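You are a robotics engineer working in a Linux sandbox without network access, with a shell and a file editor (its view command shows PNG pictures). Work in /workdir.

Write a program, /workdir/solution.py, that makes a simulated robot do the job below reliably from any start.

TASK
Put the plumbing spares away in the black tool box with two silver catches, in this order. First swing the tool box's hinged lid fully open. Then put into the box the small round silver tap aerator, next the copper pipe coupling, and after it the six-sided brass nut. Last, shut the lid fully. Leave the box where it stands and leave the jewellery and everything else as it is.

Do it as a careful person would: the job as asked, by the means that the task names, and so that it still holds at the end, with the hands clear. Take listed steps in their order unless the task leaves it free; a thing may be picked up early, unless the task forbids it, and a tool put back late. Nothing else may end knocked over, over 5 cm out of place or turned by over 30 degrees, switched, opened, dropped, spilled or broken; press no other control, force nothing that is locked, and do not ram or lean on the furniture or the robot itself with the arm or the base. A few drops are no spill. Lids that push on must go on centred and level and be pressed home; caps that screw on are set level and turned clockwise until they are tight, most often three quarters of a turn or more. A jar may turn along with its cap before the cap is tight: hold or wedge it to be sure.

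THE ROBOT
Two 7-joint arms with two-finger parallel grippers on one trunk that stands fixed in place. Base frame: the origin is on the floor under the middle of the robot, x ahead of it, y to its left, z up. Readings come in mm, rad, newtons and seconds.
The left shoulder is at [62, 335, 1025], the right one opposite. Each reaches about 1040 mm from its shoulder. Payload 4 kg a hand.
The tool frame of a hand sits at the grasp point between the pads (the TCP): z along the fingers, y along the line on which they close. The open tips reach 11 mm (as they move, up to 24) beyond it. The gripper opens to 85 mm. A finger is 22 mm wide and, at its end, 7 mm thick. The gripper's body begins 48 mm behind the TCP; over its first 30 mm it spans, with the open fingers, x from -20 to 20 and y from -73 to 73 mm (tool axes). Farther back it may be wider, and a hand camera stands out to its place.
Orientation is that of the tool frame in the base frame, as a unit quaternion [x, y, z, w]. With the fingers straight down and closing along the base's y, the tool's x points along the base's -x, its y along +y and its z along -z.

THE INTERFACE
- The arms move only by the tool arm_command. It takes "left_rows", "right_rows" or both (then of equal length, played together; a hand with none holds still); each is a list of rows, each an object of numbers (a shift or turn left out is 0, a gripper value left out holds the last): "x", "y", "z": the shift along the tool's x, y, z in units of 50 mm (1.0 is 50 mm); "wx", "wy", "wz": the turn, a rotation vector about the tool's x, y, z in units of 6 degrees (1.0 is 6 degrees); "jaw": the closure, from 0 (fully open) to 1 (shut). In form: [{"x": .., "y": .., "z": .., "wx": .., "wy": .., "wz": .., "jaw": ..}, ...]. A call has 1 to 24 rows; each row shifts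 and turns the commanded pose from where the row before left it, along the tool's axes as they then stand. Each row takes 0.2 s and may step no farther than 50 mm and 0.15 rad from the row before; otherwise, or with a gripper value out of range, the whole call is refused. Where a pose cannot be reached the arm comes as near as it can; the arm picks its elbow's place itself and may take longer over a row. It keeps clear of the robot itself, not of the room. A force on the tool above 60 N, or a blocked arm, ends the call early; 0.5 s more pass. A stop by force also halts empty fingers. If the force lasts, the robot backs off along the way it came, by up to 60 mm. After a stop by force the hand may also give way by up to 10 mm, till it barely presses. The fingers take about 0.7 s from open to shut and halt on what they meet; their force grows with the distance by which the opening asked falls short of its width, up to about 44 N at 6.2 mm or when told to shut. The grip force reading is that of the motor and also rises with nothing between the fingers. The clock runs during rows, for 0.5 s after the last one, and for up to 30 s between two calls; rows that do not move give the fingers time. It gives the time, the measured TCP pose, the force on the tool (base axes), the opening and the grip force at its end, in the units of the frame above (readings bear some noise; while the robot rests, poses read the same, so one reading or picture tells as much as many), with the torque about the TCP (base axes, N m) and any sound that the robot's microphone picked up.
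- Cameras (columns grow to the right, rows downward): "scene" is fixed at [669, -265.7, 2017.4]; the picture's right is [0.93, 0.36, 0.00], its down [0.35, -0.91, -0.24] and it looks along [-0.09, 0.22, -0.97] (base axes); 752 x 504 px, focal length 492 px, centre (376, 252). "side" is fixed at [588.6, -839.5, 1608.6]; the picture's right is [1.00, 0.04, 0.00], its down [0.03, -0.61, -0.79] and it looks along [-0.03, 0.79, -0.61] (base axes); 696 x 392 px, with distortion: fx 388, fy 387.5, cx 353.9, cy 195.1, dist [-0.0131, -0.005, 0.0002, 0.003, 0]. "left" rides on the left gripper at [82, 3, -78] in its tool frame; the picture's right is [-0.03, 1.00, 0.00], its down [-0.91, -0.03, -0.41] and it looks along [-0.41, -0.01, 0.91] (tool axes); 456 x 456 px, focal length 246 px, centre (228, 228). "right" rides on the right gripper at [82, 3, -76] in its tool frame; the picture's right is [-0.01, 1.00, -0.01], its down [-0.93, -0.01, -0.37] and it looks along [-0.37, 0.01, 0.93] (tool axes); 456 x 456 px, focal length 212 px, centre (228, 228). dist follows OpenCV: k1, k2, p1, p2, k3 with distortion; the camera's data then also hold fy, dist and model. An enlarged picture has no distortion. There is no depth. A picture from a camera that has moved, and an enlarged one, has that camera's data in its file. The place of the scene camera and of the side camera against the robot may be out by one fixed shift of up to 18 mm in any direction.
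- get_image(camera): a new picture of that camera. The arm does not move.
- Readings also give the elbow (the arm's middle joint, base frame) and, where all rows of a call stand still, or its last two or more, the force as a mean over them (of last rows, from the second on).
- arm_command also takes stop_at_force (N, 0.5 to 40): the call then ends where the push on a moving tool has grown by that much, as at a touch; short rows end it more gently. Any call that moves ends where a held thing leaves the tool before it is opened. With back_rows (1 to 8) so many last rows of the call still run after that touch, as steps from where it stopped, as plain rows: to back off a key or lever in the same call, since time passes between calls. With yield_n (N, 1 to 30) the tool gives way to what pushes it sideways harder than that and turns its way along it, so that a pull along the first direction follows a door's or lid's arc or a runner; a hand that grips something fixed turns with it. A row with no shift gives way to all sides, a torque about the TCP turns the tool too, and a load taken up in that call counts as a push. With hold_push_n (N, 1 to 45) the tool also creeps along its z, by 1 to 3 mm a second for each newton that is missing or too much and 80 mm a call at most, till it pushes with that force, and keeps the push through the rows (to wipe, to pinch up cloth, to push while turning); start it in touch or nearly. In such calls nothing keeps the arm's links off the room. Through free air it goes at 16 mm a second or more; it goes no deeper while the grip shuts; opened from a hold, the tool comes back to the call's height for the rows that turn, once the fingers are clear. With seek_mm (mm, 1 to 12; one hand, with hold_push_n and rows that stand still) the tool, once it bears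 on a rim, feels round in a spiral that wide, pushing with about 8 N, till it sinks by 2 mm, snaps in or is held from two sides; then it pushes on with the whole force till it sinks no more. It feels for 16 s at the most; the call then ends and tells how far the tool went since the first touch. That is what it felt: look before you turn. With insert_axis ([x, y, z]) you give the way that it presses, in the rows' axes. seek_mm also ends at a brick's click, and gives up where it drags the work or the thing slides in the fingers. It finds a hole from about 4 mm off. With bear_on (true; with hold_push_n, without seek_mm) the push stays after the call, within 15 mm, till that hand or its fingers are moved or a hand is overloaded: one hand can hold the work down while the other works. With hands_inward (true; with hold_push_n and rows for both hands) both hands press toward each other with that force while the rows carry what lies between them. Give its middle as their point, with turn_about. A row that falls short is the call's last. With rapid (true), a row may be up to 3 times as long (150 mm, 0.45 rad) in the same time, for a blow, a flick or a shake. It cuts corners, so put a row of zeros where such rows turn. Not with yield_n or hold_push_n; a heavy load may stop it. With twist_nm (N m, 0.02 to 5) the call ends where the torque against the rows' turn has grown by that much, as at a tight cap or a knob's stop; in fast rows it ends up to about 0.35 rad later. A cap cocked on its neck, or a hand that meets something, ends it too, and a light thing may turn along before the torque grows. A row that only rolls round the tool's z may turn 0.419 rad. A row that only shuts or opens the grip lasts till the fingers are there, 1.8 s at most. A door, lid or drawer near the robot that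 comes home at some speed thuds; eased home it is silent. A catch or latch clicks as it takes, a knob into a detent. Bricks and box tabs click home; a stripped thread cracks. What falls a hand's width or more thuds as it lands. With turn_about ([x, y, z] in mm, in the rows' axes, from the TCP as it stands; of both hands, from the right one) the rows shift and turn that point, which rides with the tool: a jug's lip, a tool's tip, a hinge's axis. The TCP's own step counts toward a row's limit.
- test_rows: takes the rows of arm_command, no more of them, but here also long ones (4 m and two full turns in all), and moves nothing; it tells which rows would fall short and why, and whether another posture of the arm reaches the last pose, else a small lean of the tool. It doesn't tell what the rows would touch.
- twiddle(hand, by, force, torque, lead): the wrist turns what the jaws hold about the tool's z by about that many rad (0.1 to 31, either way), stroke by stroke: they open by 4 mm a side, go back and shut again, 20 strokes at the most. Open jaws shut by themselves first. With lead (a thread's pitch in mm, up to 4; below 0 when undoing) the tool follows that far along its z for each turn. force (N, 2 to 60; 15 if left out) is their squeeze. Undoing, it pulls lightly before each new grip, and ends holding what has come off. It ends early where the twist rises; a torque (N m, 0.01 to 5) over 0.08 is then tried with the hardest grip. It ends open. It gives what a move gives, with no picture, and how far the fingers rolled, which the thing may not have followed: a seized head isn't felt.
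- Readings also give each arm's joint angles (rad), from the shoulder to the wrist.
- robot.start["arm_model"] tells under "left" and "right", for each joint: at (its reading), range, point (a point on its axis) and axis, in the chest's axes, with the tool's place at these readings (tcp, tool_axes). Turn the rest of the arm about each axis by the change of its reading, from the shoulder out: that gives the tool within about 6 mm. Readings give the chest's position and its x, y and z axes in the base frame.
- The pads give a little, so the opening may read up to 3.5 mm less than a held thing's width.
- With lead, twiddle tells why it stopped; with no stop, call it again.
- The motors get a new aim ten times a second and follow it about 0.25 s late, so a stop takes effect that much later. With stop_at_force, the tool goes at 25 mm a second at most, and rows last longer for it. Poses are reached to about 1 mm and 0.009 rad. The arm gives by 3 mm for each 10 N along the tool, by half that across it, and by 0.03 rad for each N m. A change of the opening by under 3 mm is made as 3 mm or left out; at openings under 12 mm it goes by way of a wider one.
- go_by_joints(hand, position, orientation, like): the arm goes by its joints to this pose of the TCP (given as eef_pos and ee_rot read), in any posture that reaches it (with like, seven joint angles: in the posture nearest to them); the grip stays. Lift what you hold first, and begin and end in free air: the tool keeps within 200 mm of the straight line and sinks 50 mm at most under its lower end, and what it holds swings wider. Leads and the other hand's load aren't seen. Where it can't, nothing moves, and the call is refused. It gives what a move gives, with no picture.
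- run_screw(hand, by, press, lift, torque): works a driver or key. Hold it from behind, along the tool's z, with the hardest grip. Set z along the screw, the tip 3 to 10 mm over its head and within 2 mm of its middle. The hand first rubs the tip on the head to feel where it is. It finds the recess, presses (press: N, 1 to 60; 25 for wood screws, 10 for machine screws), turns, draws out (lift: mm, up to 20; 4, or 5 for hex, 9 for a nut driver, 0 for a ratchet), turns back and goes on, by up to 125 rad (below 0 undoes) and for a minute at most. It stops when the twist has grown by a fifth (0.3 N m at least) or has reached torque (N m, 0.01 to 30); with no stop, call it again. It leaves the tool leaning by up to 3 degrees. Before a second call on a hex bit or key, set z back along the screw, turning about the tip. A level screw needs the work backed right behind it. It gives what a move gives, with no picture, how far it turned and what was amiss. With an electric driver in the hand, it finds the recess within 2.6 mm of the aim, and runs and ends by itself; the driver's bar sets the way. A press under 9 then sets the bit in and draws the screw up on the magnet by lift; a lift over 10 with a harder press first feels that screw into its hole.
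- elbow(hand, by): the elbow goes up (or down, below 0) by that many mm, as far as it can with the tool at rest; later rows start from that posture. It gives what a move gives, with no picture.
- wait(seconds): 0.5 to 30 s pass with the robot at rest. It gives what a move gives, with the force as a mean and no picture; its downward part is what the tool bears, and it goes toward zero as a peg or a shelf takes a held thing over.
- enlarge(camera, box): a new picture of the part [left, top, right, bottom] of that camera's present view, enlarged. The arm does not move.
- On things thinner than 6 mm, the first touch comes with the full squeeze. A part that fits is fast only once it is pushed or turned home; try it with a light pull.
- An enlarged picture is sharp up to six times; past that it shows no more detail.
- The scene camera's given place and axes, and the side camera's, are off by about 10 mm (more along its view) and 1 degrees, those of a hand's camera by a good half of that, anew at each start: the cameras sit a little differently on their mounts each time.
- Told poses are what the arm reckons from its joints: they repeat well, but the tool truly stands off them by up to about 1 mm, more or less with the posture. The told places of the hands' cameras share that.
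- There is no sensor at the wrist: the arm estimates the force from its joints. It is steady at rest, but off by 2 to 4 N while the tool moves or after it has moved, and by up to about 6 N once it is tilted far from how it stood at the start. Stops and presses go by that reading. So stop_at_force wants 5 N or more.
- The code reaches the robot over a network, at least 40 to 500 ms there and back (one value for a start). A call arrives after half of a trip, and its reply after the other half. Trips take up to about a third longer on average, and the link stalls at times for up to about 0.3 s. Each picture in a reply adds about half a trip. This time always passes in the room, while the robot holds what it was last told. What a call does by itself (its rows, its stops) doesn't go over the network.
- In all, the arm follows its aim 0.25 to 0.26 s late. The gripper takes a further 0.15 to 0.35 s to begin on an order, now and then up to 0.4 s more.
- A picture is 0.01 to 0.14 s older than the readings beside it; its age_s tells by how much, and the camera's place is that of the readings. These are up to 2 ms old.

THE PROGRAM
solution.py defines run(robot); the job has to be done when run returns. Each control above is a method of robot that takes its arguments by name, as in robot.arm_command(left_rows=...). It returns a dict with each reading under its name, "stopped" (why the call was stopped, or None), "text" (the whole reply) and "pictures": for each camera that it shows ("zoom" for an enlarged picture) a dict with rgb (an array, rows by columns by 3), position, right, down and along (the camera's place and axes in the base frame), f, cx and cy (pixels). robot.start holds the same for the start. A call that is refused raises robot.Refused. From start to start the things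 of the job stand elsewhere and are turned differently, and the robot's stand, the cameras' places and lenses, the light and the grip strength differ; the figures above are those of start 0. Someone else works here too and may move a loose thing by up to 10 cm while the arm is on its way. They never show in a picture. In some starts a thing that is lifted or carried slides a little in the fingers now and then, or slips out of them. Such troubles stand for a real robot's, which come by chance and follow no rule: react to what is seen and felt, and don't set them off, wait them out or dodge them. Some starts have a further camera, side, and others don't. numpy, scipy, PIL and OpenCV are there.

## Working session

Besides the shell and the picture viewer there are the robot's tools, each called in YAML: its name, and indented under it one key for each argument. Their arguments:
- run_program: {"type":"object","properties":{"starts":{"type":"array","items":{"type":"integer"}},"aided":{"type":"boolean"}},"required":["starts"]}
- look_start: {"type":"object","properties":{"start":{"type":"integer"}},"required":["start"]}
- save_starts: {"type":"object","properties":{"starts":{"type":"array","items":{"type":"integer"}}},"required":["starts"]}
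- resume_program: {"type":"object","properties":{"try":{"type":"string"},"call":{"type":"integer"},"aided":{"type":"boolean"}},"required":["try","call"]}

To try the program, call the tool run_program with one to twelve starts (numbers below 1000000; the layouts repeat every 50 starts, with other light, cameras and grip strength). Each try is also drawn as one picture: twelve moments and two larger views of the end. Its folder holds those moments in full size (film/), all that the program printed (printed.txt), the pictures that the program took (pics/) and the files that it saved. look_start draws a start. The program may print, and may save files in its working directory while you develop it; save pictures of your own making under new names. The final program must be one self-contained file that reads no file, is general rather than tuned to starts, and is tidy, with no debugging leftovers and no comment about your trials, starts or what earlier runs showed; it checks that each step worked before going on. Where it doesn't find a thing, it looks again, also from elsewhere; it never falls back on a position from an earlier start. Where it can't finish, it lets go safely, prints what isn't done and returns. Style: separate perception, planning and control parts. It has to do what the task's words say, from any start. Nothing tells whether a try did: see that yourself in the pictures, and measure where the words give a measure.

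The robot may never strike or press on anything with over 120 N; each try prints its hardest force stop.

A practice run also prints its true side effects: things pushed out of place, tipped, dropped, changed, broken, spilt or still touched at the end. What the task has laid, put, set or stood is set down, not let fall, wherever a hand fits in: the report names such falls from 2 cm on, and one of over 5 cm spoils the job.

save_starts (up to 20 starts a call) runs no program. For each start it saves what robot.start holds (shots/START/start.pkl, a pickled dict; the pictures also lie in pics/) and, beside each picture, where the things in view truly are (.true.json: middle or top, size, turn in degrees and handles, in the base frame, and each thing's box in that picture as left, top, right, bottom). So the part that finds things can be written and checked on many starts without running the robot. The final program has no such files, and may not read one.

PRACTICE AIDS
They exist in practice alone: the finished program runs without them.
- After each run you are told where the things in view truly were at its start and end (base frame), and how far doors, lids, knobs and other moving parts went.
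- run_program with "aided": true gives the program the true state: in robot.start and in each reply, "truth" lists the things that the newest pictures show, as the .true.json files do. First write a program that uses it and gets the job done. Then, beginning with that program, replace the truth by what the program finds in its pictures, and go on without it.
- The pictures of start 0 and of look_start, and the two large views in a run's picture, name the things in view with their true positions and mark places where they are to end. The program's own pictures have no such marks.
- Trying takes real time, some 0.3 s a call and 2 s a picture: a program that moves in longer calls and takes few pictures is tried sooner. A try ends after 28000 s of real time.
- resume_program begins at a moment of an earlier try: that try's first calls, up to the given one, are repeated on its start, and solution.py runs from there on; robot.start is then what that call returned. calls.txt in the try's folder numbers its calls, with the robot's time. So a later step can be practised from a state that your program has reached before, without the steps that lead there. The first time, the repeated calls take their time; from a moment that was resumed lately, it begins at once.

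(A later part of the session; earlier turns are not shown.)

```bash
cd /workdir && cat src/c3_worktop.py src/c4_scene.py
```

```text
# ----------------------------------------------------------------------------
# Perception: what stands on the worktop
# ----------------------------------------------------------------------------


def tints(rgb):
    """Brightness, red against green and blue against green, all as logarithms."""
    logs = np.log(rgb + 8)
    return np.dstack([np.log(rgb.mean(axis=2) + 8), logs[..., 0] - logs[..., 1], logs[..., 2] - logs[..., 1]])


def shadow(blocks, eye, grid, z):
    """The cells of a grid at height z that the blocks hide from the eye."""
    hidden = np.zeros(grid.shape, np.uint8)
    for b in blocks:
        rays = b.corners() - eye
        cells = grid.index(eye[:2] + rays[:, :2] * (z - eye[2]) / np.minimum(rays[:, 2:], -10))
        cv2.fillConvexPoly(hidden, cv2.convexHull(cells[:, ::-1].round().astype(np.int32)), 1)
    return hidden > 0


def without_lines(grain):
    """The grain where it has no direction of its own, since straight edges agree between views by chance."""
    di, dj = np.gradient(grain)
    ii, jj, ij = blur(di * di, 3), blur(dj * dj, 3), blur(di * dj, 3)
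    return grain * (np.hypot(ii - jj, 2 * ij) < 0.62 * (ii + jj))


def large_patches(mask, cells):
    _, labels, sizes, _ = cv2.connectedComponentsWithStats(mask.astype(np.uint8))
    return mask & (sizes[:, cv2.CC_STAT_AREA] > cells)[labels]


class Clutter:
    """How high things may stand on each cell of the worktop: every sight line to its bare grain passes above them."""

    GRID = Speckle.GRID
    LEVELS = np.array([5, 14, 24, 36, 55, 85, 115, 145, 180, 215], np.float32)

    def __init__(self, z):
        self.z, self.speckles, self.front_edge = z, [], None
        self.heights = np.full(self.GRID.shape, self.LEVELS[-1])
        self.bare = np.zeros(self.GRID.shape, bool)

    def add(self, views, blocks):
        """Takes in new views, in which the blocks stand on the worktop."""
        for view in views:
            new = Speckle(view, self.z)
            new.seen &= ~shadow(blocks, view.pose.p, self.GRID, self.z)
            new.grain = without_lines(new.grain) * new.seen
            new.agreement = np.zeros(self.GRID.shape, np.float32)
            for old in self.speckles:
                agreement = blur(new.grain * old.grain, 4.5)
                new.agreement, old.agreement = np.maximum(new.agreement, agreement), np.maximum(old.agreement, agreement)
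            self.speckles.append(new)
        for speckle in self.speckles:
            bare = self._bare(speckle)
            self.bare |= bare
            self._carve(bare, speckle.view.pose.p)
        columns = self.bare.any(axis=0)
        slope, offset = stats.siegelslopes(self.bare.argmax(axis=0)[columns][::4], np.flatnonzero(columns)[::4])
        self.front_edge = self.GRID.low[0] + self.GRID.step * (offset + slope * np.arange(len(columns)))
        self.heights[self.GRID.xy[..., 0] < self.front_edge + 30] = 0

    def _bare(self, speckle):
        view = speckle.view
        tint = tints(blur(view.warp(self.GRID.at(self.z), view.rgb)[0], 1.0))
        sure = large_patches(shrink(speckle.seen & (speckle.agreement > 0.3), 3), 300)
        if not sure.any():
            return sure
        usual = np.median(tint[sure], axis=0)
        if sure.sum() > view.camera.cast_weight:
            view.camera.cast, view.camera.cast_weight = usual * [0, 1, 1], sure.sum()
        grey = speckle.seen & (tint[..., 0] < usual[0] + 0.9) & (np.abs(tint - usual)[..., 1:].max(axis=2) < 0.17)
        sure = large_patches(sure & shrink(grey, 2), 300)
        off = tint - cv2.blur(tint * sure[..., None], (31, 31)) / (cv2.blur(sure.astype(np.float32), (31, 31))[..., None] + 1e-6)
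        plain = grey & (off[..., 0] < 0.4) & (off[..., 0] > -1.0) & (np.abs(off[..., 1:]).max(axis=2) < 0.12)
        for _ in range(7):
            sure = grow(sure, 2) & plain
        return sure

    def _carve(self, bare, eye):
        i, j = self.GRID.index(eye[:2])
        for height in self.LEVELS[:-1][self.LEVELS[:-1] < eye[2] - self.z - 60]:
            k = 1 - height / (eye[2] - self.z)
            passed = cv2.warpAffine(bare.astype(np.float32), np.array([[k, 0, j * (1 - k)], [0, k, i * (1 - k)]]), bare.shape[::-1])
            self.heights[passed > 0.5] = np.minimum(self.heights[passed > 0.5], height)

    def bare_share(self, xy):
        """How much bare worktop has been seen around a place."""
        ring = np.array([xy + heading(a)[:2] * r for a in np.arange(0, 6.28, 0.3) for r in (26, 34)])
        return self.bare[self.GRID.cells(ring)].mean()

    def is_behind_edge(self, xy, by):
        return xy[0] > self.front_edge[self.GRID.cells(xy)[1]] + by

    def leave_out(self, blocks):
        """Forgets what stands on the ground plans of these blocks, which are known by themselves."""
        self.heights[shadow(blocks, UP * 1e7, self.GRID, self.z)] = 0

    def relief(self):
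        """The clutter as an obstacle. Narrow things count as low."""
        heights = self.heights.copy()
        standing = heights > self.LEVELS[0]
        for breadth, tallest in ((8, 0), (24, 24), (50, 55)):
            narrow = ~grow(shrink(standing, breadth / 2 / self.GRID.step), breadth * 0.75 / self.GRID.step)
            heights[narrow] = np.minimum(heights[narrow], tallest)
        return Relief(self.GRID, self.z, self.LEVELS, heights)


class Relief:
    """An obstacle made of upright columns."""

    def __init__(self, grid, z, levels, heights):
        def depth(mask):
            return cv2.distanceTransform(mask.astype(np.uint8), cv2.DIST_L2, 5).clip(0, 1000) * grid.step

        self.grid, self.tops, self.heights = grid, z + levels[1:], heights
        self.gaps = np.dstack([depth(heights <= level) - depth(heights > level) for level in levels[:-1]])

    def distance(self, points):
        beside, above = self.gaps[self.grid.cells(points[:, :2])], points[:, 2:] - self.tops
        return np.where(np.minimum(beside, above) > 0, np.hypot(beside, above), np.maximum(beside, above)).min(axis=1)


# ----------------------------------------------------------------------------
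# Perception: the spares
# ----------------------------------------------------------------------------


class Sighting(namedtuple("Sighting", "xy floor yaw length width score")):
    """A thing seen lying at the height `floor`, and how much it looks like the spare that was sought."""

    @property
    def is_round(self):
        return self.width > 0.72 * self.length

    def lies_like(self, other):
        return norm(self.xy - other.xy) < 10 and (self.is_round or angle_between(self.yaw, other.yaw, math.pi) < rad(12))


def ramp(value, zero, one):
    return np.clip((value - zero) / (one - zero), 0, 1)


def metal_likeness(metal, tint, step):
    """How much each cell looks like this metal, and how much it stands out from the worktop at all."""
    tone, red, blue = np.moveaxis(tint, 2, 0)
    shine = tone - cv2.morphologyEx(tone, cv2.MORPH_OPEN, np.ones((round(34 / step),) * 2, np.uint8))
    warmth = red - blue
    hue = red / np.maximum(warmth, 0.05)
    colour = np.maximum(np.abs(red), np.abs(blue))
    if metal == "silver":
        like = ramp(shine, 0, 1.3) * ramp(blur(colour, 2 / step), 0.3, 0.18) * ramp(blur(warmth, 2 / step), -0.2, -0.08)
    elif metal == "copper":
        like = ramp(warmth, 0, 1.0) * ramp(hue, 0.25, 0.38)
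    else:
        like = ramp(warmth, 0, 0.8) * ramp(hue, 0.5, 0.38) * ramp(hue, -0.05, 0.1) * ramp(shine, -0.5, 1.0)
    return like, (colour > 0.25) | (shine > 0.6)


def sight(view, spare, grid, floor, blocks):
    """The blobs in a view that could be this spare, lying at the height `floor`."""
    z = floor + spare.look_height
    rgb, seen = view.warp(grid.at(z), view.rgb)
    seen &= ~shadow(blocks, view.pose.p, grid, z)
    like, stands_out = metal_likeness(spare.metal, tints(blur(rgb, 1 / grid.step)) - np.float32(view.camera.cast), grid.step)
    like = cv2.morphologyEx(like.astype(np.float32), cv2.MORPH_CLOSE, disc(3 / grid.step))
    found = []
    for level in (0.25, 0.4, 0.55, 0.7):
        mask = grow(shrink((like > level) & seen, 1), 1).astype(np.uint8)
        for outline in cv2.findContours(mask, cv2.RETR_EXTERNAL, cv2.CHAIN_APPROX_NONE)[0]:
            hull = cv2.convexHull(outline)
            if 150 < cv2.contourArea(hull) * grid.step ** 2 < 1300:
                j, i, w, h = cv2.boundingRect(hull)
                rim = round(10 / grid.step)
                window = np.s_[max(i - rim, 0):i + h + rim, max(j - rim, 0):j + w + rim]
                blob = cv2.fillConvexPoly(np.zeros_like(mask), hull, 1)[window] > 0
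                found.append(measure(spare, blob, grid.xy[window], like[window], (stands_out | ~seen)[window], floor, view.pose.p))
    found.sort(key=lambda s: -s.score)
    return [s for k, s in enumerate(found) if s.score > 0.05 and all(norm(s.xy - t.xy) > 12 for t in found[:k])]


def measure(spare, blob, xy, like, foreign, floor, eye):
    """The place, turn and size of a blob, and how well it suits the spare."""
    middle, step = xy[blob].mean(axis=0), xy[1, 0, 0] - xy[0, 0, 0]
    offsets = (xy[blob] - middle) @ [1, 1j]
    yaw = np.angle((offsets ** 2).sum()) / 2
    aligned = offsets * np.exp(-1j * yaw)
    flank = (middle - eye[:2]) @ [1, 1j] * np.exp(-1j * yaw) * (spare.height - spare.look_height) / (eye[2] - floor)
    length, width = np.ptp(aligned.real) + step / 2 - abs(flank.real), np.ptp(aligned.imag) + step / 2 - abs(flank.imag) / 2
    score = max(share * math.exp(-((length - a) / 8) ** 2 - ((width - b) / 6) ** 2) for a, b, share in spare.outlines)
    score *= (1 - foreign[grow(blob, 9 / step) & ~grow(blob, 4 / step)].mean()) ** 2 * min(1.0, 2 * like[blob].mean())
    if spare.corners and width > 0.75 * length:
        yaw = np.angle((offsets ** spare.corners).sum()) / spare.corners
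    return Sighting(middle, floor, yaw, length, width, score)


def merge(sightings):
    """Groups the sightings of several views by place; each group has the sum of its scores. The best comes first."""
    groups = []
    for s in sorted(sightings, key=lambda s: -s.score):
        group = next((g for g in groups if norm(g[0].xy - s.xy) < 9), None)
        groups.append([s]) if group is None else group.append(s)
    merged = [g[0]._replace(xy=np.average([s.xy for s in g], axis=0, weights=[s.score for s in g]), score=sum(s.score for s in g))
              for g in groups]
    return sorted(merged, key=lambda s: -s.score)


# ----------------------------------------------------------------------------
# Perception: the scene as a whole
# ----------------------------------------------------------------------------

BASE = Pose(np.zeros(3), EYE)
COUNTER_HEIGHT = 810.0
TRUNK = block("trunk", BASE, (-40, -40, 0), (40, 40, 2000))
OUT_OF_BOUNDS = block("bounds", BASE, (540, -2000, 0), (1500, WORK_AREA[0][1], 1240))


def spare_block(spare, sighting, margin=0.0):
    half = np.array([sighting.length / 2 + margin, sighting.width / 2 + margin, spare.height / 2])
    return Block(spare.name, Pose(np.array([*sighting.xy, sighting.floor + half[2]]), turn(UP * sighting.yaw)), half)


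class Scene:
    """What is known so far of the worktop and of the things on it."""

    def __init__(self):
        self.cameras = {name: Camera(name) for name in ("scene", *SIDES)}
        self.worktop, self.clutter, self.relief = COUNTER_HEIGHT, None, None
        self.box, self.lid = None, 0.0
        self.spares = {}

    def surroundings(self):
        """The room without the tool box. Until the clutter is known, all the air that it might fill is kept out of."""
        top = self.worktop + (0 if self.relief else Clutter.LEVELS[-1] + 25)
        known = [spare_block(spare, sighting) for spare, sighting in self.spares.items()]
        return Room([block("worktop", BASE, (WORK_AREA[0][0], -2000, 0), (1500, 2000, top)), TRUNK, OUT_OF_BOUNDS, *known], self.relief)

    def room(self):
        return self.surroundings().plus(self.box.blocks(self.lid) if self.box else [])

    def establish(self, views, felt_height=None):
        """Works out the cameras, the worktop, the box and the clutter from views of the whole worktop; tells whether it could."""
        height = calibrate(views, self.worktop, 50.0) if felt_height is None else calibrate(views, felt_height, 0.02)
        if height is None:
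            return False
        self.worktop = height
        if not self.update_box(views):
            return False
        self.clutter = Clutter(self.worktop)
        self.take_in(views)
        return True

    def update_box(self, views):
        box, lid = observe_box(views, self.worktop, self.box)
        if box:
            self.box, self.lid = box, lid
        return box is not None

    def take_in(self, views):
        """Carves the clutter with these views, and leaves the things of the job out of it."""
        if views:
            self.clutter.add(views, self.box.blocks(self.lid))
        self.clutter.leave_out([self.box.ground_plan(8), *(spare_block(*item, margin=10) for item in self.spares.items())])
        self.relief = self.clutter.relief()

    def note(self, spare, sighting):
        self.spares[spare] = sighting
        self.take_in([])

    def is_in_box(self, spare):
        return spare in self.spares and self.box.covers(self.spares[spare].xy)

    def candidates(self, spare, views, near=None):
        """Where the views may show the spare, on the worktop or in the open box; the likeliest place first."""
        grid = Grid(*WORK_AREA, 1.5) if near is None else Grid(near - 60, near + 60, 0.75)
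        found = []
        for s in merge([s for view in views for s in sight(view, spare, grid, self.worktop, self.box.blocks(self.lid))]):
            if self.box.covers(s.xy):
                found.append(s._replace(floor=self.worktop + self.box.FLOOR))
            else:
                found.append(s._replace(score=s.score * ramp(self.clutter.bare_share(s.xy), -0.1, 0.4)))
        return sorted((s for s in found if s.score > 0.15), key=lambda s: -s.score)


def stands_out(candidates):
    """Whether the first of the candidates is surely the spare."""
    scores = [s.score for s in candidates] + [0, 0]
    return scores[0] > 0.8 + 1.5 * scores[1]
```

```bash
cd /workdir && cat src/c2_box.py src/d_kin.py src/e_route.py
```

```text
# ----------------------------------------------------------------------------
# Perception: the tool box
# ----------------------------------------------------------------------------


def contrast(tone, step):
    """The edges and spots of a picture with this many mm to a cell, the strong ones damped."""
    return np.tanh((blur(tone, 1.5 / step) - blur(tone, 6 / step)) / 0.03)


def mean_contrast(views, points, step):
    total, count = np.zeros(points.shape[:2], np.float32), np.zeros(points.shape[:2], np.float32)
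    for view in views:
        tone, seen = view.warp(points, view.tone)
        total += contrast(tone, step) * seen
        count += seen
    return total / (count + 0.3), count > 0


class Pattern:
    """The look of a face of the box, drawn from rectangles (x0, x1, y0, y1, tone) about the face's middle."""

    GRID = Grid((-225, -225), (226, 226), 1.5)

    def __init__(self, height, *rectangles):
        self.height = height
        x, y = np.moveaxis(self.GRID.xy, 2, 0)

        def between(v, low, high):
            return np.clip(np.minimum(v - low, high - v) / self.GRID.step + 0.5, 0, 1)

        tone = sum(shade * between(x, x0, x1) * between(y, y0, y1) for x0, x1, y0, y1, shade in rectangles)
        self.image = contrast(tone, self.GRID.step)
        marked = np.abs(self.image) > 0.15
        self.points, self.weights = self.GRID.xy[marked], self.image[marked] / (self.image[marked] ** 2).sum()

    def search(self, views, worktop, grid, yaws):
        """The (x, y, yaw) at which the pattern fits best."""
        found, _ = mean_contrast(views, grid.at(worktop + ToolBox.HINGE_HEIGHT + self.height), grid.step)
        offsets = Grid((-225, -225), (226, 226), grid.step).xy
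        best = []
        for yaw in yaws:
            cells = self.GRID.index(offsets @ turn([0, 0, yaw])[:2, :2]).astype(np.float32)
            kernel = cv2.remap(self.image, cells[..., 1], cells[..., 0], cv2.INTER_LINEAR)
            fit = cv2.filter2D(found, -1, kernel, borderType=cv2.BORDER_CONSTANT)
            best.append((fit.max(), *grid.xy.reshape(-1, 2)[fit.argmax()], yaw))
        return np.array(max(best)[1:])

    def refine(self, views, worktop, guess):
        """The exact (x, y, yaw) near the guess, and how well the pattern fits there (about 0 to 1)."""
        grid = Grid(guess[:2] - 250, guess[:2] + 250, self.GRID.step)
        found, seen = mean_contrast(views, grid.at(worktop + ToolBox.HINGE_HEIGHT + self.height), grid.step)

        def under(image, x):
            cells = grid.index(self.points @ turn([0, 0, x[2]])[:2, :2].T + x[:2])
            return ndimage.map_coordinates(image, cells.T, order=1)

        simplex = guess + np.vstack([np.zeros(3), np.diag([2, 2, 0.015])])
        best = optimize.minimize(lambda x: -under(found, x) @ self.weights, guess, method="Nelder-Mead",
                                 options={"initial_simplex": simplex, "maxfev": 90})
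        share = under(seen.astype(np.float32), best.x).mean()
        return best.x, -best.fun / max(share, 0.3)


SCUFFS = ((-82, 174, 4), (-66, 1, 6), (-26, 16, 7), (4, -116, 8), (-42, -184, 3), (70, 122, 11), (72, -76, 4))
LID_TOP = Pattern(ToolBox.LID_TOP + 2, (-65, 64, 99.5, 180, -0.25), (-64, 64, -180, -104, -0.03), (-62, 62, -104.5, -101.5, 0.1),
                  (-97, 97, -195.5, 195.5, 0.06), (-93, 93, -191.5, 191.5, -0.06),
                  *[(x - 4, x + 4, y - half, y + half, 0.3) for x, y, half in SCUFFS])
RIM = Pattern(-2.0, (-103.5, 103.5, -199.5, 199.5, 0.4), (-100, 100, -196, 196, -0.8), (102, 108, 89, 137, 0.8), (102, 108, -137, -89, 0.8))


def find_box(views, worktop, pattern, near=None):
    """The box as this pattern shows it, anywhere or near where it was, and how well it fits."""
    if near is None:
        grid, yaws = Grid(*WORK_AREA, 3.0), np.radians(np.arange(0, 360, 2))
    else:
        grid, yaws = Grid(near.centre - 360, near.centre + 360, 3.0), near.yaw + np.radians(np.arange(-30, 31, 2))
    place, fit = pattern.refine(views, worktop, pattern.search(views, worktop, grid, yaws))
    return ToolBox(*place, worktop), fit


def lid_angle(views, box):
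    """How far the raised lid stands open."""
    def fit(angle):
        lid, total = box.lid(angle), 0.0
        for pattern, outward in ((LID_TOP, 1), (RIM, -1)):
            facing = [view for view in views if outward * unit(lid.local(view.pose.p) - [box.MIDDLE, 0, 0])[2] > 0.2]
            points = lid.world(pattern.GRID.at(max(pattern.height, 0)) + [box.MIDDLE, 0, 0])
            total += (mean_contrast(facing, points, pattern.GRID.step)[0] * pattern.image).sum()
        return total

    return max(np.radians(np.arange(75, 111, 1.5)), key=fit)


def observe_box(views, worktop, near=None):
    """The box and the angle of its lid, which is 0 for a lid that is down; the box is None if the views don't show it."""
    down, down_fit = find_box(views, worktop, LID_TOP, near)
    up, up_fit = find_box(views, worktop, RIM, near)
    if max(down_fit, up_fit) < 0.3:
        return None, 0.0
    return (up, lid_angle(views, up)) if up_fit > down_fit else (down, 0.0)


# ----------------------------------------------------------------------------
# Planning: the arms
# ----------------------------------------------------------------------------

WRIST_TO_TCP = 309.5
FINGER_HALF_WIDTH = 11.0
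FINGER_THICKNESS = 7.0
FULL_OPENING = 85.0
CAMERA_PLACE = (82.0, 3.0, -77.0)
FULL_STRETCH = 0.988
LEAST_LEAN = 0.08
LINKS = ((5, 3, (44, 40, 38, 38, 39, 41, 44, 48, 53, 58, 62)), (3, 1, (56, 50, 48, 48, 48, 48, 50, 56, 62)))
JOINT_MARGIN = np.array([0.1, 0.1, 0.1, 0.12, 0.1, 0.04, 0.1])


def tip_reach(opening):
    """How far the finger tips stand beyond the TCP."""
    return float(np.interp(opening, [0, 20, 40, 60, 75, 85], [24.2, 24.0, 22.6, 19.2, 15.0, 11.0]))


@functools.lru_cache(64)
def finger_balls(opening):
    """Balls (x, y, z, radius in tool axes) that fill the ends of the fingers."""
    return np.array([(x, s * (opening / 2 + 3.5), tip_reach(opening) - back, 4)
                     for s in (-1, 1) for x in (-7.5, 0, 7.5) for back in (3.5, 11, 19, 27, 35)])


@functools.lru_cache(64)
def behind_the_fingers(opening):
    """Balls that fill the rest of the hand, its camera and the wrist."""
    knuckle = np.array([np.interp(opening, [0, 43, 85], [52, 58, 63]), np.interp(opening, [0, 85], [-62, -72])])
    root = np.array([opening / 2 + 18, tip_reach(opening) - 50])
    balls = []
    for s in (-1, 1):
        balls += [(x, s * y, z, 11) for y, z in np.linspace(root, knuckle, 5) for x in (-9, 9)]
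        balls += [(0, s * 14, -68, 21), (0, s * 42, -84, 22), (60, s * 22, -170, 28)]
    balls += [(0, 0, -100, 38), (0, 0, -130, 40), (86, 0, -104, 26), (60, 0, -128, 16), (-38, 0, -105, 25)]
    balls += [(0, 0, z, radius) for z, radius in ((-155, 42), (-180, 41), (-205, 38), (-230, 38), (-255, 40), (-280, 44), (-310, 47))]
    return np.array(balls, float)


def hand_balls(opening):
    return np.vstack([finger_balls(opening), behind_the_fingers(opening)])


def placed(balls, pose):
    return np.column_stack([pose.world(balls[:, :3]), balls[:, 3]])


class Chain:
    """Kinematics of one arm."""

    def __init__(self, model, chest):
        self.at = np.array(model["at"])
        self.low, self.high = np.array(model["range"]).T
        self.points = chest.world(np.array(model["point"]))
        self.axes = np.array([unit(a) for a in model["axis"]]) @ chest.R.T
        tool = np.array(model["tool_axes"])
        self.tool = chest.then(Pose(np.array(model["tcp"]), axes_zx(tool[2], tool[0])))
        self.shoulder = np.array([*self.points[0, :2], self.points[1, 2]])
        self.upper = norm(self.points[3] - self.points[1])
        self.fore = norm(self.points[5] - self.points[3])
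        shoulder_axis = self.forward(np.zeros(7))[2][1]
        self.facing = math.atan2(-shoulder_axis[0], shoulder_axis[1])

    def forward(self, q):
        """The tool's pose, and a point on each joint's axis and its direction."""
        R, t = EYE, np.zeros(3)
        points, axes = np.empty((7, 3)), np.empty((7, 3))
        for i, vector in enumerate(self.axes * (q - self.at)[:, None]):
            points[i] = R @ self.points[i] + t
            axes[i] = R @ self.axes[i]
            R = R @ cv2.Rodrigues(vector)[0]
            t = points[i] - R @ self.points[i]
        return Pose(R @ self.tool.p + t, R @ self.tool.R), points, axes

    def solve(self, goal, q, rounds=8):
        """The posture next to q that gives the goal, as the arm itself would pick it, or None."""
        for _ in range(rounds):
            pose, points, axes = self.forward(q)
            error = np.concatenate([(goal.p - pose.p) / 300, turn_vector(goal.R @ pose.R.T)])
            if np.abs(error).max() < 2e-3:
                return q
            J = np.vstack([cross(axes.T, (pose.p - points).T) / 300, axes.T])
            step = J.T @ np.linalg.solve(J @ J.T + 2e-4 * np.eye(6), error)
            q = q + step / max(1.0, np.abs(step).max() / 0.4)
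        return None

    def slack(self, q):
        """How far the joints are from the ends of their useful range."""
        return float((np.minimum(q - self.low, self.high - q) - JOINT_MARGIN).min())

    @staticmethod
    def is_upright(q):
        """Whether the upper arm leans out ahead with the elbow on top, from where the arm's choices can be foreseen."""
        return q[1] > LEAST_LEAN and abs(q[2]) < 1.6

    def stretch(self, goal):
        """Distance from the shoulder to the wrist, as a share of the greatest."""
        return norm(goal.p - goal.R[:, 2] * WRIST_TO_TCP - self.shoulder) / (self.upper + self.fore)

    def postures(self, goal):
        """The postures with the elbow straight up that give the goal."""
        span = goal.p - goal.R[:, 2] * WRIST_TO_TCP - self.shoulder
        bend = (span @ span - self.upper ** 2 - self.fore ** 2) / (2 * self.upper * self.fore)
        if not -0.8 < bend < 0.99:
            return []
        q = np.zeros(7)
        q[0] = self.facing - math.atan2(span[1], span[0])
        q[3] = math.acos(bend)
        q[1] = math.atan2(norm(span[:2]), span[2]) - math.atan2(self.fore * math.sin(q[3]), self.upper + self.fore * bend)
        straight, _, axes = self.forward(q)
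        basis = axes_zy(axes[4], axes[5])
        W = basis.T @ goal.R @ straight.R.T @ basis
        found = []
        for s in (1, -1):
            q[4:] = math.atan2(s * W[1, 2], s * W[0, 2]), s * math.acos(np.clip(W[2, 2], -1, 1)), math.atan2(s * W[2, 1], -s * W[2, 0])
            exact = self.solve(goal, q.copy()) if self.slack(q) > -0.1 else None
            if exact is not None and self.slack(exact) > 0 and self.is_upright(exact):
                found.append(exact)
        return found

    def raised(self, q):
        """The posture after the elbow is brought up with the tool at rest."""
        pose = self.forward(q)[0]
        for _ in range(40):
            after = self.solve(pose, q - np.sign(q[2]) * np.array([0.1, 0, 0.1, 0, 0, 0, 0]))
            if abs(q[2]) < 0.35 or after is None or self.slack(after) < min(0.0, self.slack(q)):
                break
            q = after
        return q

    def follow(self, poses, q):
        """The postures that the arm goes through along these poses, or None if it cannot."""
        first = self.slack(q)
        postures = []
        for i, pose in enumerate(poses):
            least = min(0.0, first + 0.005 * (i - 1))
            after = self.solve(pose, q)
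            if after is None or self.slack(after) < least or np.abs(after - q).max() > 0.9:
                return None
            if q[1] > LEAST_LEAN / 2 > after[1]:
                return None
            q = after
            postures.append(q)
        return postures

    def balls(self, q, hand):
        """Balls in the base frame that fill the hand and then the arm."""
        pose, points, _ = self.forward(q)
        links = [np.column_stack([np.linspace(points[a], points[b], len(radii) + 1)[1:], radii]) for a, b, radii in LINKS]
        return np.vstack([placed(hand, pose), *links])


class Room:
    """What an arm has to keep clear of: cuboids, the balls of the other arm, and the clutter.

    The clutter is drawn too large where it is hard to see, so close work may reach into it by `give`."""

    def __init__(self, blocks, clutter=None, give=0.0, other=None):
        self.blocks, self.clutter, self.give, self.other = list(blocks), clutter, give, other
        self.R = np.array([b.pose.R for b in self.blocks])
        self.p = np.array([b.pose.p @ b.pose.R for b in self.blocks])[:, None]
        self.half = np.array([b.half for b in self.blocks])[:, None]

    def without(self, *names):
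        return Room([b for b in self.blocks if b.name not in names], self.clutter, self.give, self.other)

    def plus(self, blocks):
        return Room(self.blocks + list(blocks), self.clutter, self.give, self.other)

    def giving(self, give):
        return Room(self.blocks, self.clutter, give, self.other)

    def beside(self, other):
        return Room(self.blocks, self.clutter, self.give, other[other[:, 3] > 5])

    def gaps(self, balls):
        """How far the balls are from what is known exactly, and from the clutter."""
        d = np.abs(balls[:, :3] @ self.R - self.p) - self.half
        outside = np.maximum(d, 0)
        exact = (np.sqrt((outside * outside).sum(axis=2)) + np.minimum(d.max(axis=2), 0) - balls[:, 3]).min()
        if self.other is not None:
            mine = balls[balls[:, 3] > 5]
            apart = np.linalg.norm(mine[:, None, :3] - self.other[:, :3], axis=2) - mine[:, 3:] - self.other[:, 3]
            exact = min(exact, apart.min() - 25)
        return np.array([exact, 1000.0 if self.clutter is None else (self.clutter.distance(balls[:, :3]) - balls[:, 3]).min()])

    def clearance(self, balls):
        return float((self.gaps(balls) + [0, self.give]).min())


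def way_out(pose, back, up):
    """The corners of a way that draws the hand back along its fingers and then lifts it."""
    drawn = pose.shifted(-pose.R[:, 2] * back)
    return [pose] + [drawn] * bool(back and up) + [drawn.shifted(UP * up)] * bool(up)


class Router:
    """Finds ways through free air for one arm."""

    def __init__(self, chain, hand, room, margin=25.0):
        self.chain, self.hand, self.room, self.margin = chain, hand, room, margin

    def gaps(self, q):
        return self.room.gaps(self.chain.balls(q, self.hand)) + [0, self.room.give]

    def route(self, q, start, goal, accept=lambda q: True):
        """Poses that lead to the goal and end in a posture that `accept` takes, or None."""
        for corners in self._candidates(q, start, goal):
            poses = sample(corners)
            postures = self.chain.follow(poses, q)
            if postures and self.chain.is_upright(postures[-1]) and self._is_free([q] + postures) and accept(postures[-1]):
                return poses
        return None

    def _is_free(self, postures):
        first, last = self.gaps(postures[0]), self.gaps(postures[-1])
        for i, (a, b) in enumerate(zip(postures, postures[1:])):
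            wanted = np.minimum(self.margin, np.minimum(first + 2 * i, last + 2 * (len(postures) - 2 - i)) - [1, 8])
            if (self.gaps(b) < wanted).any() or (self.gaps((a + b) / 2) < wanted).any():
                return False
        return last[0] > 0

    def _by_joints(self, postures):
        poses = []
        for a, b in zip(postures, postures[1:]):
            n = max(1, math.ceil(np.abs(b - a).max() / 0.02))
            poses += [self.chain.forward(a + (b - a) * i / n)[0] for i in range(n)]
        kept = poses[:1]
        for pose, after in zip(poses[1:], poses[2:]):
            if norm(after.p - kept[-1].p) > 39 or norm(turn_vector(kept[-1].R.T @ after.R)) > 0.125:
                kept.append(pose)
        return kept[1:]

    def _candidates(self, q, start, goal):
        rise = (goal.p - start.p) @ UP
        lifts = [(0, 0), (max(rise, 0), max(-rise, 0)), (0, 80), (80, 0), (80, 80), (0, 180), (180, 0), (180, 80), (80, 180), (180, 180),
                 (0, 300), (300, 0), (300, 300)]
        ends = []
        for back, (up_start, up_goal) in itertools.product((0, 90), lifts):
            head, tail = way_out(start, back, up_start), way_out(goal, back, up_goal)[::-1]
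            raised = self.chain.follow([start] + sample(head), q)
            if raised:
                yield head + tail
                for posture in sorted(self.chain.postures(tail[0]), key=lambda p: norm(p - q)):
                    ends.append((head, raised[-1], posture, tail))
                    yield head + self._by_joints([raised[-1], posture]) + tail
        chance = np.random.default_rng(0)
        for i in range(80 if ends else 0):
            head, a, b, tail = ends[i % len(ends)]
            vias = [p + chance.normal(size=7) * [0.2, 0, 0, 0, 0.3, 0.25, 0.1] * min(i / 20, 1.5) for p in (a, b)]
            for via in vias:
                via[1], via[3] = chance.uniform(0.15, 0.4), chance.uniform(0.7, 1.4)
            vias = [np.clip(p, self.chain.low + 0.2, self.chain.high - 0.2) for p in vias]
            yield head + self._by_joints([a, *(vias, vias[:1], vias[1:])[chance.integers(3)], b]) + tail
```

```bash
cd /workdir && cat src/f1_lid.py src/f2_carry.py src/g_rig.py
```

```text
# ----------------------------------------------------------------------------
# Planning: work on the lid
# ----------------------------------------------------------------------------


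class Stroke(namedtuple("Stroke", "steps balls margin")):
    """Close work for one hand: poses, each with the room to keep clear of there (or None)."""

    @property
    def start(self):
        return self.steps[0][0]

    def works_from(self, chain, q):
        postures = chain.follow([pose for pose, _ in self.steps], q)
        return postures is not None and all(
            room is None or room.clearance(chain.balls(posture, self.balls)) >= self.margin
            for posture, (_, room) in zip(postures, self.steps))

    def feasible(self, chain):
        return (all(chain.stretch(pose) < FULL_STRETCH for pose, _ in self.steps)
                and all(room is None or room.clearance(placed(self.balls, pose)) >= self.margin for pose, room in self.steps)
                and any(self.works_from(chain, q) for q in chain.postures(self.start)))


class Fingertip:
    """The shut fingers, pointing so that an edge or a corner of their tip meets the face with this normal."""

    def __init__(self, normal, pointing, skew=0.0):
        self.normal, self.square = normal, skew == 0
        self.R = axes_zx(pointing, UP) @ turn([skew, 0, 0])
        towards = np.sign(np.round(-normal @ self.R, 2))
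        self.point = np.array([FINGER_HALF_WIDTH * towards[0], FINGER_THICKNESS * towards[1], tip_reach(0)])

    @classmethod
    def on_wall(cls, normal, dip, skew):
        return cls(normal, -normal * math.cos(dip) - UP * math.sin(dip), skew)

    def at(self, spot, off=0.0, up=0.0, roll=0.0):
        spot = spot + self.normal * off + UP * up
        return placing(self.point, spot, self.R).turned(self.normal * roll, spot)


BLADE_ROLL = 0.35
BLADE_OPENING = 16.0
Blade = namedtuple("Blade", "tip spot rolls")


def wedge_strokes(chain, room, spot, normal, pries):
    """Ways to set the finger tips into the seam at this spot, each with the rolls that it allows, the best first."""
    balls = behind_the_fingers(0)
    choices = itertools.product((42, 47, 36, 52), range(-60, 61, 10))
    for dip, skew in sorted(choices, key=lambda c: abs(c[0] - 42) + 2 * abs(c[1])):
        tip = Fingertip.on_wall(normal, rad(dip), rad(skew))
        steps = [(tip.at(spot, 30, 30), room), (tip.at(spot, 8, 14), room), (tip.at(spot, 0, -6), room), (tip.at(spot, -28), None)]
        for rolls in ((1, -1), (1,), (-1,)) if tip.square and pries else ((),):
            more = [step for k in rolls for step in (
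                (tip.at(spot, -28, 0, k * BLADE_ROLL), None), (tip.at(spot, 0, 0, k * BLADE_ROLL), room), (tip.at(spot), None))]
            stroke = Stroke(steps + more, balls, 3.0)
            if stroke.feasible(chain):
                yield stroke, Blade(tip, spot, rolls)
                break


def seam_stations(box):
    """Pairs of opposite spots on the seam as {side: (spot, outward normal, whether the lid parts there)}."""
    def by_side(a, b):
        return dict(zip(SIDES, (a, b) if a[1] @ LEFT > 0 else (b, a)))

    near = -np.sign(box.along @ AHEAD)
    ends = [by_side(*[(box.pose.world([out, e * box.END, box.SEAM]), e * box.along, True) for e in (1, -1)])
            for out in (174, 150, 125, 100)]
    faces = [by_side((box.pose.world([box.FRONT, near * s, box.SEAM]), box.front, True),
                     (box.pose.world([box.REAR, near * s, box.SEAM]), -box.front, False)) for s in (65, 160)]
    return ends + faces if abs(box.along @ LEFT) > 0.7 else faces + ends


def lid_spot(box, end, out, angle):
    """A point on the lid's end wall, so far out from the hinge."""
    return box.lid(angle).world([out, end * (box.END - 3), 19])


def clamp_strokes(chain, room, box, end, out, angles):
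    """Ways for a finger tip on this end of the lid to go with it through the angles, the best first."""
    rooms = [room.plus(box.blocks(angle)) for angle in angles]
    choices = itertools.product(range(12, 60, 9), range(-60, 61, 10))
    for dip, skew in sorted(choices, key=lambda c: -math.cos(rad(c[0])) * math.cos(rad(c[1]))):
        tip = Fingertip.on_wall(end * box.along, rad(dip), rad(skew))
        spots = [lid_spot(box, end, out, angle) for angle in angles]
        steps = [(tip.at(spots[0], 30), rooms[0])]
        for spot, around in zip(spots, rooms):
            steps += [(tip.at(spot), around), (tip.at(spot, -18), None)]
        stroke = Stroke(steps + [(tip.at(spots[-1], 30), rooms[-1])], behind_the_fingers(0), 3.0)
        if stroke.feasible(chain):
            yield stroke, tip


HANDLE_OPENING = 42.0


def handle_strokes(chain, room, box, angles):
    """Ways to take the carrying handle and go with it through the angles; gives the grip in the lid's frame."""
    rooms = [room.plus(box.blocks(angle)).without("handle") for angle in angles]
    for lean, end in itertools.product((50, 42, 58, 34, 65, 25), (1, -1)):
        R = axes_zx(np.array([0, -end * math.sin(rad(lean)), -math.cos(rad(lean))]), UP)
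        low_edge = (-FINGER_HALF_WIDTH, 0, tip_reach(box.HANDLE_WIDTH))
        grip = placing(low_edge, np.array([box.MIDDLE, end * 35, box.LID_TOP + 3.5]), R)
        away = grip.shifted(UP * 45)
        steps = [(box.lid(angles[0]).then(away), rooms[0])]
        steps += [(box.lid(angle).then(grip), around) for angle, around in zip(angles, rooms)]
        stroke = Stroke(steps + [(box.lid(angles[-1]).then(away), rooms[-1])], behind_the_fingers(HANDLE_OPENING), 3.0)
        if stroke.feasible(chain):
            yield stroke, grip


def press_strokes(chain, room, spots):
    """Ways to press down on one of the spots with the shut fingers, the best first."""
    for dip, spot in itertools.product((85, 70, 55), sorted(spots, key=lambda p: norm(p - chain.shoulder))):
        outward = unit((spot - chain.shoulder) * [1, 1, 0])
        tip = Fingertip(UP, outward * math.cos(rad(dip)) - UP * math.sin(rad(dip)))
        stroke = Stroke([(tip.at(spot, 45), room), (tip.at(spot), room), (tip.at(spot, -25), None)], behind_the_fingers(0), 8.0)
        if stroke.feasible(chain):
            yield stroke, (tip, spot)


# ----------------------------------------------------------------------------
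# Planning: taking and putting the spares
# ----------------------------------------------------------------------------

STAND_OFF = 75.0
TIP_GAP = 2.5
TILTS = (0, 12, -12, 24, 36, 48, 60)


class Grip(namedtuple("Grip", "pose tilt centre lift width opening")):
    """A hand around a spare, whose centre lies `lift` above what it rests on."""

    @property
    def stand_off(self):
        return self.pose.shifted(-self.pose.R[:, 2] * STAND_OFF)

    @property
    def load(self):
        """A ball around the spare, in the tool's axes."""
        return np.array([*self.pose.local(self.centre), 20.0])

    def moved_to(self, xy):
        shift = np.array([*(xy - self.centre[:2]), 0])
        return self._replace(pose=self.pose.shifted(shift), centre=self.centre + shift)


def leaning(bearing, tilt):
    """Tool axes that close level, with the fingers tilted from the plumb line toward the bearing."""
    return np.column_stack([heading(bearing, -tilt), heading(bearing - math.pi / 2), heading(bearing, math.pi / 2 - tilt)])


def bearing_from(chain, place):
    return math.atan2(place[1] - chain.shoulder[1], place[0] - chain.shoulder[0])


def ways_to_hold(spare, sighting, step):
    """The bearings of the hand that suit the spare, each with the width that is gripped, the length along the pads and a cost."""
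    if sighting.is_round:
        period = 360 / spare.corners if spare.corners else 1
        return [(sighting.yaw + rad(a), sighting.length, sighting.length, angle_between(a, 0, period) / 7) for a in range(0, 360, step)]
    sizes = (sighting.width, sighting.length)
    return [(sighting.yaw + rad(k * 90 + skew), sizes[k % 2] + abs(skew) / 3, sizes[1 - k % 2], 6 * (k % 2) + (skew / 6) ** 2)
            for k in range(4) for skew in range(-15, 16, step)]


def grips(spare, sighting, finely):
    """Grips on the spare, each with a cost. The fine choice also has rolled, off-centre and narrow ones."""
    lift = spare.height / 2
    centre = np.array([*sighting.xy, sighting.floor + lift])
    if finely:
        choices = itertools.product(ways_to_hold(spare, sighting, 5), range(-24, 73, 6), (0, 9, -9), (0, 1, -1), (11,))
    else:
        choices = itertools.product(ways_to_hold(spare, sighting, 15), TILTS, (0,), (0,), (20, 11))
    for (bearing, width, length, cost), tilt, roll, slide, play in choices:
        side = 1 if tilt >= 0 else -1
        R = leaning(bearing, rad(tilt))
        R = turn(heading(bearing) * rad(roll)) @ R if roll else R
        ahead = slide * (length / 2 - 8) - side * FINGER_HALF_WIDTH * (1 - abs(tilt) / 45)
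        up = TIP_GAP - lift + abs(R[2, 1]) * (width + play) / 2
        pose = placing((-side * FINGER_HALF_WIDTH, 0, tip_reach(width)), centre + UP * up + heading(bearing) * ahead, R)
        cost += (tilt / 20) ** 2 + 0.7 * (20 - play) + abs(roll) + 5 * abs(slide)
        yield Grip(pose, tilt, centre, lift, width, width + play), cost


def take_strokes(chain, room, spare, sighting, finely=False):
    """Ways for one arm to take the spare as (cost, stroke, grip), the best first."""
    room = room.without(spare.name)
    beside = room.without("worktop")
    choices = []
    for grip, cost in grips(spare, sighting, finely):
        facing, stretch = grip.pose.R[:, 1] @ heading(bearing_from(chain, grip.centre) - math.pi / 2), chain.stretch(grip.pose)
        if facing > -0.8 and stretch < FULL_STRETCH:
            fingers = beside.gaps(placed(finger_balls(grip.opening), grip.pose))
            body = room.gaps(placed(behind_the_fingers(grip.opening), grip.pose))
            cost += 2 * (1 - facing) + 60 * max(stretch - 0.93, 0) + 2 * max(10 - fingers.min(), 0) + 0.4 * np.maximum([15, 35] - body, 0).sum()
            if min(fingers[0], body[0]) > 2:
                choices.append((cost, grip))
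    for cost, grip in sorted(choices, key=lambda c: c[0]):
        steps = [(pose, room) for pose in [grip.stand_off, *sample([grip.stand_off, grip.pose], mm=19)]]
        stroke = Stroke(steps, behind_the_fingers(grip.opening), 2.0)
        if stroke.feasible(chain):
            yield cost, stroke, grip


def put_strokes(chain, room, grip, spots, height):
    """Ways to lower the held spare from this height onto one of the spots; gives the tool's last pose."""
    balls, beside = behind_the_fingers(grip.opening), room.without("worktop")
    ends = np.vstack([finger_balls(grip.opening), grip.load])
    choices = itertools.product(enumerate(spots), range(-105, 106, 15), (*TILTS, 18, 30, 42))
    for (_, spot), twist, tilt in sorted(choices, key=lambda c: c[0][0] / 2 + abs(c[1]) / 15 + abs(c[2] - grip.tilt)):
        pose = placing(grip.load[:3], spot + UP * grip.lift, leaning(bearing_from(chain, spot) + rad(twist), rad(tilt)))
        if chain.stretch(pose) > 0.975 or room.clearance(placed(balls, pose)) < 8:
            continue
        for out in (UP, pose.R[:, 2] / pose.R[2, 2]):
            way = [pose.shifted(out * up) for up in np.linspace(height, 0, 6)]
            stroke = Stroke([(step, room) for step in way], balls, 8.0)
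            if all(beside.gaps(placed(ends, step))[0] > 4 for step in way) and stroke.feasible(chain):
                yield stroke, pose
                break


def spots_in_box(box, taken):
    """Places on the floor of the box, first those near its middle and well away from what lies there."""
    def cost(spot):
        x, y, _ = np.abs(box.pose.local(spot) - [box.MIDDLE, 0, 0])
        return 2 * x + y + sum(8 * max(70 - norm(spot[:2] - xy), 0) for xy in taken)

    offsets = itertools.product((0, -30, 30, -55, 55), range(-150, 151, 30))
    spots = [box.pose.world([box.MIDDLE + x, y, box.FLOOR - box.HINGE_HEIGHT]) for x, y in offsets]
    return sorted((spot for spot in spots if all(norm(spot[:2] - xy) > 36 for xy in taken)), key=cost)


def spots_on_worktop(scene):
    """Places with bare worktop all round, and with free air above them also when the lid stands open."""
    clutter, stride = scene.clutter, np.s_[::20, ::20]
    spots = clutter.GRID.at(scene.worktop)[stride][shrink(grow(clutter.bare, 2), 25)[stride]].astype(float)
    blocks = scene.box.blocks(scene.box.OPEN) + [spare_block(*item) for item in scene.spares.items()]
    return [spot for spot in spots if min(b.distance(spot + UP * up) for b in blocks for up in (0, 150, 300)) > 70]


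# ----------------------------------------------------------------------------
# Planning: where to look from
# ----------------------------------------------------------------------------

SURVEY = {"left": [((650, 540, 1200), (790, 280)), ((610, 430, 1300), (820, 460)), ((600, 210, 1330), (820, 170)), ((610, -50, 1290), (790, -200))],
          "right": [((590, -400, 1270), (800, -400)), ((700, -380, 1240), (830, -60)), ((620, -170, 1300), (830, -100)), ((600, 60, 1310), (800, 200))]}


def survey_poses(side, shift=(0, 0, 0)):
    """Poses from which one hand's camera takes in its half of the worktop."""
    return [placing(CAMERA_PLACE, np.add(eye, shift), axes_zx(np.subtract([*target, COUNTER_HEIGHT], eye), UP)) for eye, target in SURVEY[side]]


def look_strokes(chain, room, target, reach, avoid=()):
    """Poses that show the ground within `reach` of the target, from no place to avoid; those that show most come first."""
    patch = Grid(target[:2] - reach, target[:2] + reach + 1, reach / 6)
    screens = [b for b in room.blocks if b.name in ("box", "lid")]
    choices = []
    for twist, tilt, distance in itertools.product(range(-90, 91, 30), (15, 30, 0, 45, -15), (240, 320, 420)):
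        bearing = bearing_from(chain, target) + rad(twist)
        eye = target - leaning(bearing, rad(tilt))[:, 2] * (distance + reach / 2)
        if all(unit(eye - target) @ unit(other - target) < math.cos(0.3) for other in avoid):
            cost = 300 * shadow(screens, eye, patch, target[2]).mean() + abs(twist) / 5 + abs(tilt - 15) / 2 + distance / 10
            choices += [(cost + lean / 2, placing(CAMERA_PLACE, eye, leaning(bearing, rad(tilt + lean)))) for lean in (12, 30)]
    for _, pose in sorted(choices, key=lambda c: c[0]):
        stroke = Stroke([(pose, room)], hand_balls(FULL_OPENING), 20.0)
        if stroke.feasible(chain):
            yield stroke, pose


def rest_pose(side):
    s = 1 if side == "left" else -1
    return Pose(np.array([350.0, s * 640, 1250]), axes_zx(heading(s * 0.8, rad(82)), UP))


# ----------------------------------------------------------------------------
# Control: the robot
# ----------------------------------------------------------------------------

ROWS_PER_CALL = 24
EMPTY_OPENING = 7.0


class Slip(Trouble):
    """What a hand held has left it."""


class Hand:
    """One arm with its latest readings, the pose that it was last told and a ball around what it holds."""

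    def __init__(self, side, start):
        self.side = side
        chest = Pose(np.array(start["chest position"], float), np.array(start["chest axes"], float).T)
        self.chain = Chain(start["arm_model"][side], chest)
        self.read(start)
        self.aim, self.load = self.pose, None

    def read(self, reply):
        def value(name):
            return np.array(reply[f"{self.side}_{name}"], float)

        self.pose = Pose(value("eef_pos"), Rotation.from_quat(value("ee_rot")).as_matrix())
        self.q = value("joint angles")
        self.force = value("mean force" if f"{self.side}_mean force" in reply else "ft_force")
        self.opening = float(value("gripper_width"))

    def balls(self):
        return np.vstack([hand_balls(self.opening)] + ([] if self.load is None else [self.load]))

    def body(self):
        return self.chain.balls(self.q, self.balls())


class Rig:
    """Plays poses on the two arms."""

    def __init__(self, robot):
        self.robot = robot
        self.hands = {side: Hand(side, robot.start) for side in SIDES}
        self.clicked = False

    def other(self, hand):
        return self.hands[SIDES[hand.side == "left"]]

    def take(self, reply):
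        """Reads a reply; tells whether the call ran through as it was asked."""
        text = reply["text"]
        self.clicked |= "click" in text
        for hand in self.hands.values():
            hand.read(reply)
            if reply["stopped"] or f"{hand.side} hand out of reach" in text:
                hand.aim = hand.pose
        for hand in self.hands.values():
            if hand.load is not None and hand.opening < EMPTY_OPENING:
                hand.load = None
                raise Slip("a spare slipped out of the fingers")
        return not reply["stopped"] and "out of reach" not in text

    def play(self, paths, settle=0, **options):
        """Plays one row for each pose of each hand's path, and `settle` still rows after them."""
        count = max(map(len, paths.values())) + settle
        for first in range(0, count, ROWS_PER_CALL):
            rows = {}
            for hand, poses in paths.items():
                rows[f"{hand.side}_rows"] = [
                    self._row(hand, poses[min(i, len(poses) - 1)]) for i in range(first, min(count, first + ROWS_PER_CALL))]
            if not self.take(self.robot.arm_command(**rows, **options)):
                return False
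        return True

    def move(self, hand, *corners, mm=40.0, angle=0.13, **options):
        return self.play({hand: sample([hand.aim, *corners], mm, angle)}, **options)

    def move_together(self, goals, mm=10.0, angle=0.03, **options):
        n = max(len(sample([hand.aim, goal], mm, angle)) for hand, goal in goals.items())
        paths = {}
        for hand, goal in goals.items():
            swing = turn_vector(hand.aim.R.T @ goal.R)
            paths[hand] = [Pose(hand.aim.p + (goal.p - hand.aim.p) * i / n, hand.aim.R @ turn(swing * i / n)) for i in range(1, n + 1)]
        return self.play(paths, **options)

    def feel(self, hand, goal):
        """Moves gently toward the goal till the hand has been stopped twice at the same place; tells whether it was."""
        for _ in range(5):
            before = hand.pose.p
            if self.move(hand, goal, mm=2, stop_at_force=6):
                return False
            if norm(hand.pose.p - before) < 1:
                break
        return True

    def withdraw(self, goals, mm=5.0):
        """Moves away from a contact, again if the call is cut short as the load comes off."""
        return any(self.move_together(goals, mm=mm, angle=0.06, settle=1) for _ in range(3))

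    def set_opening(self, opening, *hands):
        rows = [{"jaw": float(np.clip(1 - opening / FULL_OPENING, 0, 1))}, {"x": 0.0}, {"x": 0.0}]
        if any(abs(hand.opening - opening) > 2 for hand in hands):
            self.take(self.robot.arm_command(**{f"{hand.side}_rows": rows for hand in hands}))

    def raise_elbow(self, hand):
        self.take(self.robot.elbow(hand=hand.side, by=300))

    def picture(self, camera, window=None):
        if window is None:
            return self.robot.get_image(camera=camera)["pictures"][camera]
        return self.robot.enlarge(camera=camera, box=window)["pictures"]["zoom"]

    @staticmethod
    def _row(hand, pose):
        shift = hand.aim.local(pose.p) / 50
        swing = turn_vector(hand.aim.R.T @ pose.R) / rad(6)
        hand.aim = pose
        return dict(zip(("x", "y", "z", "wx", "wy", "wz"), map(float, [*shift, *swing])))
```

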